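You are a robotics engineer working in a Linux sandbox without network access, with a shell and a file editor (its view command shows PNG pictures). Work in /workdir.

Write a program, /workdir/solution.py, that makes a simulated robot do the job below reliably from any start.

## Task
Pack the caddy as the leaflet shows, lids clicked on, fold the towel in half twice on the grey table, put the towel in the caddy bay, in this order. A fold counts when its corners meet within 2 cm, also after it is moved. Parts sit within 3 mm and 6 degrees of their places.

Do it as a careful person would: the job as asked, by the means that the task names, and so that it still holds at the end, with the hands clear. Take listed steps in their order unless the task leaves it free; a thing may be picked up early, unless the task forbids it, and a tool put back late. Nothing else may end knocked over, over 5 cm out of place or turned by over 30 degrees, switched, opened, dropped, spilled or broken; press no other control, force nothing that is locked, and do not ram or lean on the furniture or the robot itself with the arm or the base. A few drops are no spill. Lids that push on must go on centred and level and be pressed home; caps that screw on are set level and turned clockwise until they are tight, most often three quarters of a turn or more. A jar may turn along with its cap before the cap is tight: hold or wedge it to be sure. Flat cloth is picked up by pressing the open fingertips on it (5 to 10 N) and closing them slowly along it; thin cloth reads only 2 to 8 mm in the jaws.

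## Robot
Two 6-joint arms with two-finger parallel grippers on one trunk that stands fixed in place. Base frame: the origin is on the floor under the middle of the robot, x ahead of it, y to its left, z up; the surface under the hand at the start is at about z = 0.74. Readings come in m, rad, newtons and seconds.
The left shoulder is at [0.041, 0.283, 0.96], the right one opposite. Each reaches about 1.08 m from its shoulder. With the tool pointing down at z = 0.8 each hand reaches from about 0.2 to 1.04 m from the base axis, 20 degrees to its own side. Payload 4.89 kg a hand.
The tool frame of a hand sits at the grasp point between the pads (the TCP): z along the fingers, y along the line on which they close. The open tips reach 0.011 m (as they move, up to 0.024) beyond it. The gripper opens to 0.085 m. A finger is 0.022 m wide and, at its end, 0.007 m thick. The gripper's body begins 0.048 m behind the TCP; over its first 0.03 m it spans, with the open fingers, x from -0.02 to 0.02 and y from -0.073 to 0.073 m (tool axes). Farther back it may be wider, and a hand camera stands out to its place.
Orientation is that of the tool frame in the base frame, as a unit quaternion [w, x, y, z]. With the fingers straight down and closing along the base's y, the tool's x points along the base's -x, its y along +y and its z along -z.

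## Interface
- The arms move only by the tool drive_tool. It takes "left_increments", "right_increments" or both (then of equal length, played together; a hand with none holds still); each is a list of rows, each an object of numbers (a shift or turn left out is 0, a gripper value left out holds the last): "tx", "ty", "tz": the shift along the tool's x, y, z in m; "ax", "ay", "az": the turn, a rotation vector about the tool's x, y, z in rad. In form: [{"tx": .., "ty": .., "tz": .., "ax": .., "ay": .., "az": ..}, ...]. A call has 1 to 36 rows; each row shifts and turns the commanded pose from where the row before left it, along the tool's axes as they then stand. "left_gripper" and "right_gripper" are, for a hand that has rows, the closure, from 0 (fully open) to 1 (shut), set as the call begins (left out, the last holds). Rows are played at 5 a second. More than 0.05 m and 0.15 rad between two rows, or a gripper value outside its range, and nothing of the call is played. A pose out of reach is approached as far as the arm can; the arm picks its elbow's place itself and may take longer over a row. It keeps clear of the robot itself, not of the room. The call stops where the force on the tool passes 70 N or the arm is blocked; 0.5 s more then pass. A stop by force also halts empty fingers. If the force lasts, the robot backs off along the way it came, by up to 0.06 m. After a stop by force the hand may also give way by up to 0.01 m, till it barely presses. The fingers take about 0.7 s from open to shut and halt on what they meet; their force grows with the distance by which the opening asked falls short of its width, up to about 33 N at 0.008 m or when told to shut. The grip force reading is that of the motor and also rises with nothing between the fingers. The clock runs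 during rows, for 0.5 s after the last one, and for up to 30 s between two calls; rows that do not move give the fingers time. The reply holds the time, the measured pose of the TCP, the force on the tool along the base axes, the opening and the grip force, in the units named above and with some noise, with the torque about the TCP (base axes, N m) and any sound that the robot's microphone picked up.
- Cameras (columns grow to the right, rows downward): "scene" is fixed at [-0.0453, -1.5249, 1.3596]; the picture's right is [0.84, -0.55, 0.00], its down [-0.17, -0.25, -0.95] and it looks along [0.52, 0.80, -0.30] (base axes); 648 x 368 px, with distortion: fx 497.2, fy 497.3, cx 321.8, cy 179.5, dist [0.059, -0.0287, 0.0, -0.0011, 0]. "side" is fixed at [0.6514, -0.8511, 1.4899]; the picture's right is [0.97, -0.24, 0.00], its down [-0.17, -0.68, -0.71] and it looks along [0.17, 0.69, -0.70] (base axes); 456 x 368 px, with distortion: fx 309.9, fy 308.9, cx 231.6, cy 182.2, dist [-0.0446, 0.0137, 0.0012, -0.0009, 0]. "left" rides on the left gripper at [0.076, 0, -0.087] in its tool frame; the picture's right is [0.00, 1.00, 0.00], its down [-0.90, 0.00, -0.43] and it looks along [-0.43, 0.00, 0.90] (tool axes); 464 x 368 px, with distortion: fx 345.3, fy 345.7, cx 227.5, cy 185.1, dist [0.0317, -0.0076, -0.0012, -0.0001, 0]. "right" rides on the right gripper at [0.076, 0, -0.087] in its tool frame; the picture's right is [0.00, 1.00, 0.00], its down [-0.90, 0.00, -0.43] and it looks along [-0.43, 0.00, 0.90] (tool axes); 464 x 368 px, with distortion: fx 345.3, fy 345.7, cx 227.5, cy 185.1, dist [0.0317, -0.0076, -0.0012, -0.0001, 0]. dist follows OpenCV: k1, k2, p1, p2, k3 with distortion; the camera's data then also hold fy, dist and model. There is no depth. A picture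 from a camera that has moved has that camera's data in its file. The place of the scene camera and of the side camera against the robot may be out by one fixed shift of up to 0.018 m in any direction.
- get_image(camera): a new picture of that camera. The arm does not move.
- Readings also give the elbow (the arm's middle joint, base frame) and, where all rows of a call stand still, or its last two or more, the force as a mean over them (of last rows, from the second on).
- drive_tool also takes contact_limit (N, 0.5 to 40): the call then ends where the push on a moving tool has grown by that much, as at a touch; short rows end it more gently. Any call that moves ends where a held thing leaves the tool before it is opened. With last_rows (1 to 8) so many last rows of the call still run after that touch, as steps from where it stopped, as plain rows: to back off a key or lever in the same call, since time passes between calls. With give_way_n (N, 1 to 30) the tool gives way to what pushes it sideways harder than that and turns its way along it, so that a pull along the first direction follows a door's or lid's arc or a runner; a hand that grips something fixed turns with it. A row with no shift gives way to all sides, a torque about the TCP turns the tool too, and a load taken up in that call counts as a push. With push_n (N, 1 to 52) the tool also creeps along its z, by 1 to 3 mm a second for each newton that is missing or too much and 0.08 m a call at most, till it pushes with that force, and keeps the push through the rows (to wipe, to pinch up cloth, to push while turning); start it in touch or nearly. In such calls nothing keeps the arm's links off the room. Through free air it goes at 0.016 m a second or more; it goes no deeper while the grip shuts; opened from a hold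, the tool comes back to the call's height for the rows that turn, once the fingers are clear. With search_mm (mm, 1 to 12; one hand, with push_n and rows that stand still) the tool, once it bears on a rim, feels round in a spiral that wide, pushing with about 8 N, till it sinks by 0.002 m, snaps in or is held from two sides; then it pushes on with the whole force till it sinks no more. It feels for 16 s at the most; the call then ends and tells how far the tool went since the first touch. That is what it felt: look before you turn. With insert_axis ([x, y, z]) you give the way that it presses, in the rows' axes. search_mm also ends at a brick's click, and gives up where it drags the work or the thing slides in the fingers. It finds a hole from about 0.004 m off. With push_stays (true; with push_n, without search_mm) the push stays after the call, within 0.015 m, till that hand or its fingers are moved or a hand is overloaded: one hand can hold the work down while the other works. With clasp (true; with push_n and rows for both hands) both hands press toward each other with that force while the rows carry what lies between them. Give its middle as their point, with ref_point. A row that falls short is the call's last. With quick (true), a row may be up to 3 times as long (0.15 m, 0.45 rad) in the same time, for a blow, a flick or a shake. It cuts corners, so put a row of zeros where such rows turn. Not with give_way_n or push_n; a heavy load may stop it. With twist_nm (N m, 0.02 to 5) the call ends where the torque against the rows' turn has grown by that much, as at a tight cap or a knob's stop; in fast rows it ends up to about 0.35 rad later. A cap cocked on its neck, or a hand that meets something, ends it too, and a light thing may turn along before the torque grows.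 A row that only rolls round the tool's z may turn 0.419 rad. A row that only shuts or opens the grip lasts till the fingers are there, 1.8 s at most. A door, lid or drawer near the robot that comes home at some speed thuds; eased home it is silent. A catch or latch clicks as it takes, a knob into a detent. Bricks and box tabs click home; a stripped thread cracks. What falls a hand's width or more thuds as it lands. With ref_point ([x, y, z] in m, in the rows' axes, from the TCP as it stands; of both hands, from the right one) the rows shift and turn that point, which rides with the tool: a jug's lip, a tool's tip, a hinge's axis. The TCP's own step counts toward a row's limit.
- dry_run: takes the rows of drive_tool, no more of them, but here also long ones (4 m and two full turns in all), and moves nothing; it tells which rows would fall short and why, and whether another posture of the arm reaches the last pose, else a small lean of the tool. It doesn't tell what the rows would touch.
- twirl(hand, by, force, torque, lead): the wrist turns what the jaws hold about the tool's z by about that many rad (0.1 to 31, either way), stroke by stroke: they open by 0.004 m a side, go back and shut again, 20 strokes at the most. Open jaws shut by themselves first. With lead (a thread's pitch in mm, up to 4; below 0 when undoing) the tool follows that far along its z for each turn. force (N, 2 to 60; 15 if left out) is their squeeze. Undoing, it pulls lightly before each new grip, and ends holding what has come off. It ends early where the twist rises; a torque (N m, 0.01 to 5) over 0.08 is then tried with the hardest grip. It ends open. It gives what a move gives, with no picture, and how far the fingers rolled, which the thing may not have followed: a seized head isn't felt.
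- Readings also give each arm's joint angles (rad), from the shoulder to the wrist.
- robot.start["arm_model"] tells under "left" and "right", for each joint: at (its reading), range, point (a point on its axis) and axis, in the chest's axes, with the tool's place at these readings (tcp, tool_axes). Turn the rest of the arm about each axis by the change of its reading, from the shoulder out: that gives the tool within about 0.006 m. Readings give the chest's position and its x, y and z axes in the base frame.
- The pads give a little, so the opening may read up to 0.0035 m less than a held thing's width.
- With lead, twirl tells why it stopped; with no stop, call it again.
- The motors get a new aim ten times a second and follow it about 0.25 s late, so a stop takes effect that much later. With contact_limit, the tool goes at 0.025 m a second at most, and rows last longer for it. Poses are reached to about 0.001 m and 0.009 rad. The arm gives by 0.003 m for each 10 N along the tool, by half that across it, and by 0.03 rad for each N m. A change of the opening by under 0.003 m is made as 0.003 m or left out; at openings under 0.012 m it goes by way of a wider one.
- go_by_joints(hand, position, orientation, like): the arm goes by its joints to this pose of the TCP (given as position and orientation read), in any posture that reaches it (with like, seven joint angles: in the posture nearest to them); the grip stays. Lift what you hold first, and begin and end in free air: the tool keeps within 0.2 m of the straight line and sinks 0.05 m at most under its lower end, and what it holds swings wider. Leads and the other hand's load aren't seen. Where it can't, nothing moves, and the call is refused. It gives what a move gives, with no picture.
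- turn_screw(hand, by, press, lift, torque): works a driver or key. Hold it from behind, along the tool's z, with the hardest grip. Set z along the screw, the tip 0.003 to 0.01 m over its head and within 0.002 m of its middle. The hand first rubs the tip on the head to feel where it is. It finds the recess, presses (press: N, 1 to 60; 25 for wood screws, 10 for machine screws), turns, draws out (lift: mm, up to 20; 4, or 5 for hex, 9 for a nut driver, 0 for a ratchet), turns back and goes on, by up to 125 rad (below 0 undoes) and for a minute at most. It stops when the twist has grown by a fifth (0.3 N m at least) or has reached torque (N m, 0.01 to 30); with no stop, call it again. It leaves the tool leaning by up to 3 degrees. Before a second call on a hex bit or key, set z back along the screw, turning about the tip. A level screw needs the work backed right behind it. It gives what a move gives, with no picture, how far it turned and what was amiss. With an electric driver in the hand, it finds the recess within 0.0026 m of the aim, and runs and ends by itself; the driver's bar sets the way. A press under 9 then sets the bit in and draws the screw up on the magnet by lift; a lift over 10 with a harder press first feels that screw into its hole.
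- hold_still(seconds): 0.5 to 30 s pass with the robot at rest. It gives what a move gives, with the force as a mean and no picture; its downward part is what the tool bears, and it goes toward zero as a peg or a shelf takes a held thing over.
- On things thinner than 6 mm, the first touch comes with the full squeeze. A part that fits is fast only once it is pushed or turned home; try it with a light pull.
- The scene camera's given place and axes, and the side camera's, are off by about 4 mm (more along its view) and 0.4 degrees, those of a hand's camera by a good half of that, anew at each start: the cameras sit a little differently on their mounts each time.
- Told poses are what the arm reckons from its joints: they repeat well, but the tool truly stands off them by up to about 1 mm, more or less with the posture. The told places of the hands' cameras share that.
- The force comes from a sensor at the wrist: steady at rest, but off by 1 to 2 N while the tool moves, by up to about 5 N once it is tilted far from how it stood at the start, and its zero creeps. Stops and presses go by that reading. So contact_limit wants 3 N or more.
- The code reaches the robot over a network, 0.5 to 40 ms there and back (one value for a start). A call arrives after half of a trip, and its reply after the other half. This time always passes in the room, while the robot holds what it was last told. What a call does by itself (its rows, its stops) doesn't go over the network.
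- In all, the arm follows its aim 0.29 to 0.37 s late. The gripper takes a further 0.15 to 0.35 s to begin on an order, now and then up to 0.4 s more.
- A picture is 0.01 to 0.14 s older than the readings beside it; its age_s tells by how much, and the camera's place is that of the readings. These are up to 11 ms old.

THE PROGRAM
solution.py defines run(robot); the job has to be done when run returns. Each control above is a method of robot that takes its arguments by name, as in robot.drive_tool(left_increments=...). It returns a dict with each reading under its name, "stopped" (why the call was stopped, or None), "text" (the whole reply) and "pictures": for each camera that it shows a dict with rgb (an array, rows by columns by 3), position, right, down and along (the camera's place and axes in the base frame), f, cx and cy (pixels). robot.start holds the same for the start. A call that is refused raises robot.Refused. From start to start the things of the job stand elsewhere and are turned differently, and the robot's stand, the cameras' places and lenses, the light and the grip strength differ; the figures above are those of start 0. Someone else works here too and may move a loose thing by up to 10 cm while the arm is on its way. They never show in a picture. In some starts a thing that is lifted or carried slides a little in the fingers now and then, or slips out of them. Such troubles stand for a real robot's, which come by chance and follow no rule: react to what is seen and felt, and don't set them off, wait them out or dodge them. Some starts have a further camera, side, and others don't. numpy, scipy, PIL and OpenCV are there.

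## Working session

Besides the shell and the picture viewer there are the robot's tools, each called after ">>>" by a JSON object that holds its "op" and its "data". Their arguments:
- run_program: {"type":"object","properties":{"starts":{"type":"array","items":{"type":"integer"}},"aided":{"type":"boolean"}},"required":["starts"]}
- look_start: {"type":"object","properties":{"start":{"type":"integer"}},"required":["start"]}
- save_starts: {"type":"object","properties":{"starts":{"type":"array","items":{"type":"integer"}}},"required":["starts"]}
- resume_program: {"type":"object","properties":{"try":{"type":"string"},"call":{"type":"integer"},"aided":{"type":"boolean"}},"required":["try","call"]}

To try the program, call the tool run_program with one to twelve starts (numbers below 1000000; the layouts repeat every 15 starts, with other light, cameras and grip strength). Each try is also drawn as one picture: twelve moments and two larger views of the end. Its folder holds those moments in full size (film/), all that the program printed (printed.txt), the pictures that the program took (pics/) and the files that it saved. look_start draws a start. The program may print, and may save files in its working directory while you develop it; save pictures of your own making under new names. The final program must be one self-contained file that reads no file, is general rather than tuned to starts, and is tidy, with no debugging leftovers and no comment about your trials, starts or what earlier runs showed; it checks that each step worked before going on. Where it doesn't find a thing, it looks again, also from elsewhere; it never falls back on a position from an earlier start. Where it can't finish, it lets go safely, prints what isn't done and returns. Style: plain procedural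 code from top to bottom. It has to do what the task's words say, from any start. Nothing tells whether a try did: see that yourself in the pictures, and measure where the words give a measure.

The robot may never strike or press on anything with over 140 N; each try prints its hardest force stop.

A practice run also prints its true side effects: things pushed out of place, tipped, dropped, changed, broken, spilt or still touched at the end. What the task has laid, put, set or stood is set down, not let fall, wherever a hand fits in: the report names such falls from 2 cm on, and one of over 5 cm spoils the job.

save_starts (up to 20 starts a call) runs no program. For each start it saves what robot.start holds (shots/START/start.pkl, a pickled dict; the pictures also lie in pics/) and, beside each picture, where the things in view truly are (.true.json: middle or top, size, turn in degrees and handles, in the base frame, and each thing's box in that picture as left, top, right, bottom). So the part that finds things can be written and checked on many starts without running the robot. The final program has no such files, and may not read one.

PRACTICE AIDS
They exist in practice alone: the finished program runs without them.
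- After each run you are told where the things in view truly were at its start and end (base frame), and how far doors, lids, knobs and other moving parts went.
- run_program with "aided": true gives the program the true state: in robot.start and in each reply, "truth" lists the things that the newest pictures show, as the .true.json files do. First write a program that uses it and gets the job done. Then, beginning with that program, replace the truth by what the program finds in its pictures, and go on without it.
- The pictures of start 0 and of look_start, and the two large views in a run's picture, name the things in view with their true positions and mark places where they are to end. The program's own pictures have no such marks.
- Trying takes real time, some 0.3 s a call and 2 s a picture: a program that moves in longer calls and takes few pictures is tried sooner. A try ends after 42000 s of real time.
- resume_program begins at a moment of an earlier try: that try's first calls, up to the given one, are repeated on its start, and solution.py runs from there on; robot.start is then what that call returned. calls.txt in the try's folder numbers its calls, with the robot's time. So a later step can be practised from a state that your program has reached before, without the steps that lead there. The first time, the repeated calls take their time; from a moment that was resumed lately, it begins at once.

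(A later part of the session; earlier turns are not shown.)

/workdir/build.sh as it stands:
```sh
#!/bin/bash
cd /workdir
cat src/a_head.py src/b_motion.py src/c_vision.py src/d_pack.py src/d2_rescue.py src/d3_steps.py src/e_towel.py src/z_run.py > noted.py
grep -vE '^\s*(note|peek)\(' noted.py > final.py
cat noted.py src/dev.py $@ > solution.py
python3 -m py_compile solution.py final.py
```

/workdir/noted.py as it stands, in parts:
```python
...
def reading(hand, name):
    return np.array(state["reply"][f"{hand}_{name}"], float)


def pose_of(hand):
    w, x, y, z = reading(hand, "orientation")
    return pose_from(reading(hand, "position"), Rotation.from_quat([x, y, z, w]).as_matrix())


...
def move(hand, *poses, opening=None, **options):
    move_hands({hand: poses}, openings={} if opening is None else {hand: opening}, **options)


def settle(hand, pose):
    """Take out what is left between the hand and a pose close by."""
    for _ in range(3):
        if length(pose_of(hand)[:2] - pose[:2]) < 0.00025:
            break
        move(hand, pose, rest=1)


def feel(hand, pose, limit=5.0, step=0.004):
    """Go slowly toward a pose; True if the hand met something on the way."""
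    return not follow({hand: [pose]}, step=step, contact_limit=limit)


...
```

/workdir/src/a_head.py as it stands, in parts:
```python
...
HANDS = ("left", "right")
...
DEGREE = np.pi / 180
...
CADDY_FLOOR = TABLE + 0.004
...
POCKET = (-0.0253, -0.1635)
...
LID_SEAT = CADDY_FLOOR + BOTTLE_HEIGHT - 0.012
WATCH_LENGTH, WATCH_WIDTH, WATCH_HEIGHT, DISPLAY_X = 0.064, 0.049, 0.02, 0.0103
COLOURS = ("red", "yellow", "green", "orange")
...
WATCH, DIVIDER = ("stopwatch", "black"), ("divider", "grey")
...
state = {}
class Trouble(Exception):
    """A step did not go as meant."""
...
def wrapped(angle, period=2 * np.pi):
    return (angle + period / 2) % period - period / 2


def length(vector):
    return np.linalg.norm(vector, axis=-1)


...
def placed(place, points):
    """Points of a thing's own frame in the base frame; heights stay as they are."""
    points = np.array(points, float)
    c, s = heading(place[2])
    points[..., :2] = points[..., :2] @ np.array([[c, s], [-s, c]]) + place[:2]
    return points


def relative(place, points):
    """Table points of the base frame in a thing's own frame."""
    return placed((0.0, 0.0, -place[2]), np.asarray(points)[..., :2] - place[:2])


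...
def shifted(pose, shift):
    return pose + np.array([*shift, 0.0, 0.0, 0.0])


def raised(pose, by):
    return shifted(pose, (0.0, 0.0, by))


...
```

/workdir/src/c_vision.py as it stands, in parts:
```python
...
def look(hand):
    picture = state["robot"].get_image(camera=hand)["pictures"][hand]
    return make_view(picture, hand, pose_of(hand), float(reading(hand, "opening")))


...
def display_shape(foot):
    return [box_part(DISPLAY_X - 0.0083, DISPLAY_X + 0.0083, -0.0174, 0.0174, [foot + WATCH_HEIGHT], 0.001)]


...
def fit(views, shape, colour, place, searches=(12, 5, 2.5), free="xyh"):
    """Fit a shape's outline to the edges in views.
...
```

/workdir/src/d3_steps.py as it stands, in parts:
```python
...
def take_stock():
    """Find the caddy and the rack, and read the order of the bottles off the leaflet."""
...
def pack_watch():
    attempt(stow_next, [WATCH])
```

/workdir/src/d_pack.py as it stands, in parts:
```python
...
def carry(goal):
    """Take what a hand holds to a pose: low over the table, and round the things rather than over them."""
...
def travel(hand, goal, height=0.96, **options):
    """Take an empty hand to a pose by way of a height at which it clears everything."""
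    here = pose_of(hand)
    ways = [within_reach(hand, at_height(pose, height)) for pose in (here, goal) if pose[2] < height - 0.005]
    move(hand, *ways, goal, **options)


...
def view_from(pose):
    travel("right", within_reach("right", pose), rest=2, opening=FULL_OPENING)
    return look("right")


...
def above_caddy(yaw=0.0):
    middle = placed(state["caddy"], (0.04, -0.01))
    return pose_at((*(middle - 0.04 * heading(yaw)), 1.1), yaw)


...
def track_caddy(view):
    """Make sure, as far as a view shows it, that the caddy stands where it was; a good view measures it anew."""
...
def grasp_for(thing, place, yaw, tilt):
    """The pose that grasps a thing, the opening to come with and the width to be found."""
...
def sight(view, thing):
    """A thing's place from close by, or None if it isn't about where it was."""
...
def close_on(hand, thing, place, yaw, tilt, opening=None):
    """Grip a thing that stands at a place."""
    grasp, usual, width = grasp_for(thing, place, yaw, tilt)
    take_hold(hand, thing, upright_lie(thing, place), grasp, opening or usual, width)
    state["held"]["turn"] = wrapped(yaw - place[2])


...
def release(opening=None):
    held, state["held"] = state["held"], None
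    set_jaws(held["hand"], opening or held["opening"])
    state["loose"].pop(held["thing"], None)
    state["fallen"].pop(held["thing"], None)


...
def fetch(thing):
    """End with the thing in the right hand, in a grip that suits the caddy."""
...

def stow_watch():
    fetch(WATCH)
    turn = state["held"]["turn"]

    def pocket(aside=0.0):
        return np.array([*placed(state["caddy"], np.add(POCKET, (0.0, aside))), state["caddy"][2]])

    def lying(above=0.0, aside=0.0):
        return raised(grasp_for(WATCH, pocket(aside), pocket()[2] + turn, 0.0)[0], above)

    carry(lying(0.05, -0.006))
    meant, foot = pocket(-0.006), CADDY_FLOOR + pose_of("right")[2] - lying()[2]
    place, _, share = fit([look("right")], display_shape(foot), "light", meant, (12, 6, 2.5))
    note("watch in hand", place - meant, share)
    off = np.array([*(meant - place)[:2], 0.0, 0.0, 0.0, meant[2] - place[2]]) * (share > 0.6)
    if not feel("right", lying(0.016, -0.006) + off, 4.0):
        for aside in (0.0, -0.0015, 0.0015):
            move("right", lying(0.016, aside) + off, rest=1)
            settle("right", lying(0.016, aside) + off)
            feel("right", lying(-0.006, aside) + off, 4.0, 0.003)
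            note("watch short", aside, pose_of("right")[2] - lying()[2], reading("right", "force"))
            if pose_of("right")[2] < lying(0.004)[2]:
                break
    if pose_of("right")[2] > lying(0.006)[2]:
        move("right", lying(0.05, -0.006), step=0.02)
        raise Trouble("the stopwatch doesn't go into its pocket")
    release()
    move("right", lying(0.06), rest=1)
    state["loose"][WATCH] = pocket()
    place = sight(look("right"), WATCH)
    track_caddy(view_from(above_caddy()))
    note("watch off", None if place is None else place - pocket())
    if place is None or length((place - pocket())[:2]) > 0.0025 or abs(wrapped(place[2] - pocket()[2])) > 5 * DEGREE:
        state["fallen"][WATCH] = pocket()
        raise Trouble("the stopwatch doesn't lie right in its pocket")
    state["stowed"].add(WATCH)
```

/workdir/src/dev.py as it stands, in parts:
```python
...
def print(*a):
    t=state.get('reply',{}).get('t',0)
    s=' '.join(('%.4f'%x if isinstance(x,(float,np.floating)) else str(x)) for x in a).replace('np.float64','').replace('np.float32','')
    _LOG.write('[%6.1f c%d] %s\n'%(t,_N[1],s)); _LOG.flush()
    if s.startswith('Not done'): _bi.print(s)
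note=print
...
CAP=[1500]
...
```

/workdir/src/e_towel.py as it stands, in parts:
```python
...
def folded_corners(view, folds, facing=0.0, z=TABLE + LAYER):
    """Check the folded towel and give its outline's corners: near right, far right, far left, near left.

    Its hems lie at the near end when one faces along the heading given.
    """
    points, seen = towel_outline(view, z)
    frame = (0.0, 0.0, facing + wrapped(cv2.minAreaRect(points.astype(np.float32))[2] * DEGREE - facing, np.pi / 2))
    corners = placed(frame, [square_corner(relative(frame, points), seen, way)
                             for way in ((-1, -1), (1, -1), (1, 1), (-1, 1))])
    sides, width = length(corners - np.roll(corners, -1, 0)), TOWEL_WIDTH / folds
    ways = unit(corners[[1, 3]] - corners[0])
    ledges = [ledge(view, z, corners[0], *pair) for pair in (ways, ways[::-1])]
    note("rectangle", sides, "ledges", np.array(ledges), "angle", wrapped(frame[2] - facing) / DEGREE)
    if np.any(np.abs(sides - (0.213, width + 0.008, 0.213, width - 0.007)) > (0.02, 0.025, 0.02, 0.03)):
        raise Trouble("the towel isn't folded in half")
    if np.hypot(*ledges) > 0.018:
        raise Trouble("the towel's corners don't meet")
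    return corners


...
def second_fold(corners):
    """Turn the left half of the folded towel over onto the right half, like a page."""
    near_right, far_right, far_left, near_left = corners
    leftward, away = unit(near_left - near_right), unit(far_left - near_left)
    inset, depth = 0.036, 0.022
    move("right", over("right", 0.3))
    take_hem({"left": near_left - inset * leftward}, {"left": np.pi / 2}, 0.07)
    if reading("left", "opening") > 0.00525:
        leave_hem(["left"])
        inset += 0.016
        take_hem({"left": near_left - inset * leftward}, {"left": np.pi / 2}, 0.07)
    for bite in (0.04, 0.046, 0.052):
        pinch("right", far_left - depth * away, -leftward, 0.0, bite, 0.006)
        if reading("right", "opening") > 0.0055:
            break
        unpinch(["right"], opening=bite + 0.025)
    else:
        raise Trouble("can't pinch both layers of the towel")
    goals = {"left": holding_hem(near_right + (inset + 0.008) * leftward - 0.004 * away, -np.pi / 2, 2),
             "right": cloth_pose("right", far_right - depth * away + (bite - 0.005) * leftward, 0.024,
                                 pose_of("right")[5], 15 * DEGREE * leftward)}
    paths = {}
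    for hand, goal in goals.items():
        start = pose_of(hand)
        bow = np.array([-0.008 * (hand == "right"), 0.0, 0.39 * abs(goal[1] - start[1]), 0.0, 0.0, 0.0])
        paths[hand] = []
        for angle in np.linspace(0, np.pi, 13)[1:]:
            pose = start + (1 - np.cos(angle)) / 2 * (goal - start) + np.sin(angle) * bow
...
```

```bash
cd /workdir && cat > t_sh.py <<'EOF'
import numpy as np
T={}
for run,f in (('046','ev46.py'),('048','ev48.py')):
    g={}; exec(open(f).read().split('for s,')[0],g)
    for s,d in g['D'].items(): T[s]=[np.array(x) for x in d[-4:]]
L=[]
for s,(dv,w,b,c) in T.items():
    if s==176: continue
    v=dv[0]-dv[2]; v/=np.linalg.norm(v); u=np.array([v[1],-v[0]]); o=c[np.argsort(c[:,2])]; o=o-o[0]
    L.append(np.c_[o[:,:2]@np.array([u,v]).T,o[:,2]]*1000)
L=np.array(L); print(L.mean(0).round(1), L.std(0).round(1))
for sv in (0,2):
  for su in (0,2,3,4,5,6):
    M=L.copy(); M[:,2:,0]+=su; M[:,2:,1]+=sv
    d=M[:,:,None]-M[:,None]
    xy=np.linalg.norm(d[...,:2],axis=-1).max((1,2)); d3=np.linalg.norm(d,axis=-1).max((1,2))
    print(su,sv,'xy mean %.1f'%xy.mean(),np.sort(xy)[-4:].round(0),'3d mean %.1f'%d3.mean(),'n>20',(d3>20).sum(),np.sort(d3)[-4:].round(0))
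print([ (s,round(l[3,2])) for s,l in zip([s for s in T if s!=176],L)])
EOF
python3 t_sh.py; diff src_bak_046/e_towel.py src/e_towel.py
```

```text
[[ 0.   0.   0. ]
 [-3.1 -0.7  5.9]
 [-6.3 -2.7 12. ]
 [-5.3 -2.9 18.5]] [[0.  0.  0. ]
 [2.5 3.4 1.1]
 [6.3 5.3 1.3]
 [4.8 5.3 1.7]]
0 0 xy mean 11.6 [15. 15. 21. 22.] 3d mean 20.9 n>20 15 [23. 23. 25. 27.]
2 0 xy mean 10.9 [14. 15. 19. 21.] 3d mean 20.4 n>20 15 [23. 23. 23. 25.]
3 0 xy mean 10.6 [14. 15. 18. 20.] 3d mean 20.3 n>20 15 [22. 23. 23. 25.]
4 0 xy mean 10.5 [14. 16. 17. 19.] 3d mean 20.2 n>20 15 [22. 22. 23. 24.]
5 0 xy mean 10.6 [15. 16. 16. 18.] 3d mean 20.2 n>20 16 [22. 22. 23. 23.]
6 0 xy mean 10.7 [15. 16. 17. 17.] 3d mean 20.2 n>20 16 [22. 22. 23. 23.]
0 2 xy mean 11.2 [13. 15. 21. 23.] 3d mean 20.7 n>20 14 [22. 24. 24. 27.]
2 2 xy mean 10.4 [14. 14. 19. 22.] 3d mean 20.2 n>20 13 [22. 23. 23. 26.]
3 2 xy mean 10.2 [14. 14. 18. 21.] 3d mean 20.1 n>20 13 [22. 22. 23. 25.]
4 2 xy mean 10.0 [14. 15. 17. 20.] 3d mean 20.0 n>20 13 [22. 22. 22. 24.]
5 2 xy mean 10.1 [14. 16. 16. 19.] 3d mean 20.0 n>20 14 [22. 22. 22. 24.]
6 2 xy mean 10.3 [15. 15. 17. 18.] 3d mean 20.0 n>20 13 [22. 22. 22. 23.]
[(156, 20), (157, 16), (158, 17), (159, 18), (160, 20), (161, 18), (162, 16), (163, 19), (165, 19), (166, 20), (167, 20), (168, 20), (169, 18), (170, 18), (171, 21), (172, 21), (173, 15), (174, 20), (175, 19), (177, 19), (178, 18), (179, 16)]
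461,462c461,462
<     spot, lean = placed(caddy, (min(across, 0.077), max(along, -0.1085))), 15 * DEGREE * heading(caddy[2])
<     high, near, low = (cloth_pose("right", spot, height, caddy[2], lean, 0.0) for height in (0.2, 0.06, 0.008))
---
>     spot, lean = placed(caddy, (min(across, 0.077), max(along, -0.107))), 15 * DEGREE * heading(caddy[2])
>     high, near, low = (cloth_pose("right", spot, height, caddy[2], lean, 0.0) for height in (0.2, 0.06, 0.004))
464c464
<     feel("right", low, 15.0)
---
>     feel("right", low, 20.0)
502c502
<             for cover in (0.0085, 0.005):
---
>             for cover in (0.009, 0.006):
```

```bash
cd /workdir && cp src_bak_046/e_towel.py src/e_towel.py && python3 - <<'EOF'
import re
def sub(f,a,b):
    s=open(f).read(); assert s.count(a)==1,(f,a,s.count(a)); open(f,'w').write(s.replace(a,b))
t='src/e_towel.py'
sub(t,'> 0.00525:','> 0.0057:')
sub(t,'(inset + 0.008) * leftward','(inset + 0.004) * leftward')
sub(t,'(bite - 0.005) * leftward','(bite - 0.008) * leftward')
sub(t,'if np.hypot(*ledges) > 0.018:','if length(np.divide(ledges, (0.0135, 0.018))) > 1:')
sub('src/a_head.py','0.064, 0.049, 0.02, 0.0103','0.064, 0.049, 0.02, 0.011')
s=open('src/d_pack.py').read()
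i=s.index('def stow_watch():')
new='''def pocket(aside=0.0):
    return np.array([*placed(state["caddy"], np.add(POCKET, (0.0, aside))), state["caddy"][2]])


def holding_watch(turn, above=0.0, aside=0.0):
    """The pose of the hand, turned against the stopwatch, that holds it in or over its pocket."""
    return raised(grasp_for(WATCH, pocket(aside), pocket()[2] + turn, 0.0)[0], above)


def watch_in_pocket(turn):
    """Where the stopwatch lies in its pocket, as seen from close by and from above."""
    move("right", holding_watch(turn, 0.06), rest=1)
    state["loose"][WATCH] = pocket()
    place = sight(look("right"), WATCH)
    view = view_from(above_caddy())
    track_caddy(view)
    if place is None or length((place - pocket())[:2]) > 0.0055 or abs(wrapped(place[2] - pocket()[2])) > 10 * DEGREE:
        state["fallen"][WATCH] = pocket()
        raise Trouble("the stopwatch doesn't lie in its pocket")
    second, _, share = fit([view], display_shape(CADDY_FLOOR), "light", place, (6, 4, 2.5), "xy")
    note("watch off", relative(pocket(), place), relative(pocket(), second), share, place[2] - pocket()[2])
    return (place + second) / 2 if share > 0.7 else place


def centre_watch(turn):
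    """Move the stopwatch to the middle of its pocket if it lies off it."""
    for allowed in (0.0023, 0.0025, 0.0028, 0.003):
        place = watch_in_pocket(turn)
        if length((place - pocket())[:2]) < allowed and abs(wrapped(place[2] - pocket()[2])) < 5 * DEGREE:
            return
        travel("right", holding_watch(turn, 0.06))
        close_on("right", WATCH, place, pocket()[2] + turn + wrapped(place[2] - pocket()[2]), 0.0)
        move("right", raised(pose_of("right"), 0.002), holding_watch(turn, 0.002), rest=1)
        settle("right", holding_watch(turn, 0.002))
        feel("right", holding_watch(turn, -0.004), 4.0, 0.002)
        release()
    move("right", holding_watch(turn, 0.06))
    print("Not done: setting the stopwatch in the middle of its pocket")


def stow_watch():
    fetch(WATCH)
    turn = state["held"]["turn"]
    carry(holding_watch(turn, 0.05, -0.006))
    meant, foot = pocket(-0.006), CADDY_FLOOR + pose_of("right")[2] - holding_watch(turn)[2]
    place, _, share = fit([look("right")], display_shape(foot), "light", meant, (12, 6, 2.5))
    note("watch in hand", place - meant, share)
    off = np.array([*(meant - place)[:2], 0.0, 0.0, 0.0, meant[2] - place[2]]) * (share > 0.6)
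    if not feel("right", holding_watch(turn, 0.016, -0.006) + off, 4.0):
        for aside in (0.0, -0.0015, 0.0015):
            move("right", holding_watch(turn, 0.016, aside) + off, rest=1)
            settle("right", holding_watch(turn, 0.016, aside) + off)
            feel("right", holding_watch(turn, -0.006, aside) + off, 4.0, 0.003)
            note("watch short", aside, pose_of("right")[2] - holding_watch(turn)[2], reading("right", "force"))
            if pose_of("right")[2] < holding_watch(turn, 0.004)[2]:
                break
    if pose_of("right")[2] > holding_watch(turn, 0.006)[2]:
        move("right", holding_watch(turn, 0.05, -0.006), step=0.02)
        raise Trouble("the stopwatch doesn't go into its pocket")
    release()
    centre_watch(turn)
    state["stowed"].add(WATCH)
'''
open('src/d_pack.py','w').write(s[:i]+new+s[len(s.rstrip('\n'))+1:])
EOF
tail -c 300 src/d_pack.py | cat -A | tail -5; grep -n "pocket" src/d2_rescue.py src/d3_steps.py src/c_vision.py; cat > src/x21.py <<'EOF'

_cw=centre_watch
def _truth(tag):
    t=state.get('truth') or []
    w=[x for x in t if 'watch' in x['name']]; b=[x for x in t if x['name']=='caddy bay']
    print('TRUTH',tag,w and (w[0]['centre'],w[0]['yaw']),b and (b[0]['top'],b[0]['yaw']))
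    if w and b: print('   off',1000*(relative((*b[0]['top'][:2],state['caddy'][2]),w[0]['centre'][:2])-POCKET))
_wp=watch_in_pocket
def watch_in_pocket(turn):
    p=_wp(turn); _truth('seen'); print('   measured',1000*relative(pocket(),p),'caddy',state['caddy']); return p
def centre_watch(turn):
    _cw(turn)
    for du,dv in ((-0.003,-0.002),(0.003,0.001)):
        place=state['loose'][WATCH]
        travel('right',holding_watch(turn,0.06)); close_on('right',WATCH,place,pocket()[2]+turn,0.0)
        g=shifted(holding_watch(turn,0.002),(du,dv,0.0))
        move('right',raised(pose_of('right'),0.002),g,rest=1); feel('right',raised(g,-0.006),4.0,0.002); release()
        print('DISPLACED',du,dv); _cw(turn)
def _run(robot):
    state.clear()
    state.update(robot=robot, reply=robot.start, heard="", white={}, mount={hand: np.zeros(6) for hand in HANDS},
                 racked=[], failed=[], filled=[], fallen={}, loose={}, stowed=set(), mouth={}, towel=[], held=None,
                 pinching=set())
    CAP[0]=330
    try:
        take_stock(); pack_watch(); print('WATCH DONE')
    except Trouble as t: print('STOPPED',t)
    except SystemExit: pass
EOF
./build.sh src/x21.py && python3 lint.py; head -3 runs/048_start178/calls.txt
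```

```text
    release()$
    centre_watch(turn)$
    state["stowed"].add(WATCH)$
$
$
unused top ['run'] dups []
within_reach shadows {'inward'}
on_level shadows {'sight'}
towel_corners shadows {'spread'}
ledge shadows {'inward'}
overhanging_corners shadows {'outline'}
fold_and_stow shadows {'outline'}
blank [] long [] tail 'uble):\n                step()\n'
1 2.5 s drive_tool
2 4.0 s drive_tool
3 4.0 s get_image
```

>>> {"op": "resume_program", "data": {"try": "048_start178", "call": 1, "aided": true}}

```text
start 178: the program ran to its end; ended at 135 s after 85 calls; force stops 0; side effects: none; picture: runs/049_start178/film.png
truly, at the start (base frame, m): training caddy middle [0.767, -0.477, 0.77], turned -89.0 degrees; caddy divider middle [0.965, -0.424, 0.782], turned -90.0 degrees; caddy divider middle [0.965, -0.46, 0.782], turned -90.0 degrees; caddy divider middle [0.965, -0.496, 0.782], turned -90.0 degrees; black stopwatch middle [0.902, -0.708, 0.75], turned 11.0 degrees; sports bottle middle [0.904, -0.064, 0.81], turned 96.0 degrees; sports bottle middle [0.861, -0.235, 0.81], turned -55.0 degrees; sports bottle middle [0.701, -0.241, 0.81], turned 72.0 degrees; sports bottle middle [0.947, -0.193, 0.81], turned -88.0 degrees; bottle lid middle [0.777, -0.143, 0.757], turned 144.0 degrees; bottle lid middle [0.98, -0.276, 0.757], turned -65.0 degrees; bottle lid middle [0.669, -0.055, 0.757], turned -155.0 degrees; bottle lid middle [0.802, -0.037, 0.757], turned -94.0 degrees; towel middle [0.823, 0.186, 0.758], its own corners [[0.888, 0.278, 0.743], [0.902, 0.121, 0.743], [0.806, 0.122, 0.809], [0.656, 0.267, 0.743]], 39% lying open; grey table top [0.945, -0.225, 0.74], turned -90.0 degrees; caddy bay top [0.732, -0.45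, 0.744], turned -89.0 degrees
truly, at the end (base frame, m): training caddy middle [0.765, -0.474, 0.77], turned -90.0 degrees; caddy divider middle [0.965, -0.424, 0.782], turned -90.0 degrees; caddy divider middle [0.965, -0.46, 0.782], turned -90.0 degrees; caddy divider middle [0.965, -0.496, 0.782], turned -90.0 degrees; black stopwatch middle [0.707, -0.609, 0.754], turned -90.0 degrees; sports bottle middle [0.904, -0.064, 0.81], turned 96.0 degrees; sports bottle middle [0.861, -0.235, 0.81], turned -55.0 degrees; sports bottle middle [0.701, -0.241, 0.81], turned 72.0 degrees; sports bottle middle [0.947, -0.193, 0.81], turned -88.0 degrees; bottle lid middle [0.777, -0.143, 0.757], turned 144.0 degrees; bottle lid middle [0.98, -0.276, 0.757], turned -65.0 degrees; bottle lid middle [0.669, -0.055, 0.757], turned -155.0 degrees; bottle lid middle [0.802, -0.037, 0.757], turned -94.0 degrees; towel middle [0.823, 0.186, 0.758], its own corners [[0.888, 0.278, 0.743], [0.902, 0.121, 0.743], [0.806, 0.122, 0.809], [0.656, 0.267, 0.743]], 39% lying open; grey table top [0.945, -0.225, 0.74], turned -90.0 degrees; caddy bay top [0.731, -0.446, 0.744], turned -90.0 degrees
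```

```bash
cd /workdir && cat runs/049_start178/log.txt | cut -c1-230 | tail -50
```

```text
[   5.8 c3] find_caddy -> [ 0.7329 -0.4474  0.0135]
[  22.0 c13] calibrated [ 0.7315 -0.449   0.0108] [-0.2693 -0.6073  0.7998 -1.6375  2.6018 -2.2878] edge 0.5950
[  24.0 c15] find_rack -> [ 0.963 -0.453  0.   ]
[  25.8 c17] read_leaflet -> ['red', 'yellow', 'green', 'orange']
[  38.9 c26] sight ('stopwatch', 'black') -> [ 0.9032 -0.7087  1.765 ]
[  48.1 c32] pick ('stopwatch', 'black') -> True
[  53.4 c34] watch in hand [-0.0016 -0.0006  0.0055] 1.0000
[  61.1 c38] watch short 0.0000 0.0002 [ 1.  -0.6  1.2]
[  63.6 c41] sight ('stopwatch', 'black') -> [ 0.7081 -0.6117  0.011 ]
[  67.9 c43] track [ 0.      0.0027 -0.0072] 181 0.9500
[  67.9 c43] watch off [ 0.0013 -0.0018] [0.0003 0.0005] 1.0000 0.0073
[  67.9 c43] TRUTH seen ([0.709, -0.61, 0.754], -89.0) ([0.732, -0.448, 0.744], -89.0)
[  67.9 c43]    off [1.7024 1.586 ]
[  67.9 c43]    measured [ 0.7991 -0.6286] caddy [ 0.7315 -0.4463  0.0037]
[  84.9 c53] DISPLACED -0.0030 -0.0020
[  86.2 c55] sight ('stopwatch', 'black') -> [ 0.7023 -0.6109  0.0049]
[  90.5 c57] track [-0.0004  0.0005 -0.0016] 180 0.9278
[  90.5 c57] watch off [-0.0038 -0.0014] [-0.0047  0.0006] 1.0000 0.0028
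[  90.5 c57] TRUTH seen ([0.703, -0.61, 0.754], -89.0) ([0.732, -0.447, 0.744], -90.0)
[  90.5 c57]    off [-4.0344  0.5598]
[  90.5 c57]    measured [-4.2415 -0.4104] caddy [ 0.7311 -0.4458  0.0021]
[ 111.5 c72] sight ('stopwatch', 'black') -> [ 0.7042 -0.6102 -0.0034]
[ 115.8 c74] track [-0.0007  0.0006 -0.0052] 180 0.9556
[ 115.8 c74] watch off [-0.0004 -0.0015] [-0.0012  0.0006] 1.0000 -0.0002
[ 115.8 c74] TRUTH seen ([0.705, -0.609, 0.754], -90.0) ([0.731, -0.447, 0.744], -90.0)
[ 115.8 c74]    off [-0.1842  1.4181]
[ 115.8 c74]    measured [-0.8256 -0.4607] caddy [ 0.7304 -0.4453 -0.0032]
[ 129.3 c81] DISPLACED 0.0030 0.0010
[ 130.6 c83] sight ('stopwatch', 'black') -> [ 0.7057 -0.6097 -0.0125]
[ 134.9 c85] track [ 0.0006  0.0003 -0.0008] 179 0.9611
[ 134.9 c85] watch off [ 0.0006 -0.0013] [0.0003 0.0007] 1.0000 -0.0086
[ 134.9 c85] TRUTH seen ([0.707, -0.609, 0.754], -90.0) ([0.731, -0.446, 0.744], -90.0)
[ 134.9 c85]    off [1.9425 0.4067]
[ 134.9 c85]    measured [ 0.4605 -0.3419] caddy [ 0.731  -0.445  -0.0039]
[ 134.9 c85] WATCH DONE
[ 134.9 c85] wall 116.5934
```

```bash
cd /workdir && ./build.sh && cp final.py solution.py && python3 lint.py && cp final.py final_050.py && rm -rf src_bak_050 && cp -r src src_bak_050 && diff final_048.py solution.py | grep -c '^[<>]' && grep -nE "note\(|peek\(|truth|open\(|pickle" solution.py | grep -v lies_open; python3 -c "
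import solution,numpy as np
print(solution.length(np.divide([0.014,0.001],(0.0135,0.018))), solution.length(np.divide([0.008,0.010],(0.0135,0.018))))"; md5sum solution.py
```

```text
unused top ['run'] dups []
within_reach shadows {'inward'}
on_level shadows {'sight'}
towel_corners shadows {'spread'}
ledge shadows {'inward'}
overhanging_corners shadows {'outline'}
fold_and_stow shadows {'outline'}
blank [] long [] tail 'uble):\n                step()\n'
90
1.0385240661340704 0.8122856370170856
2e3ed117f9e2ae8835661c9b6fe98ada  solution.py
```

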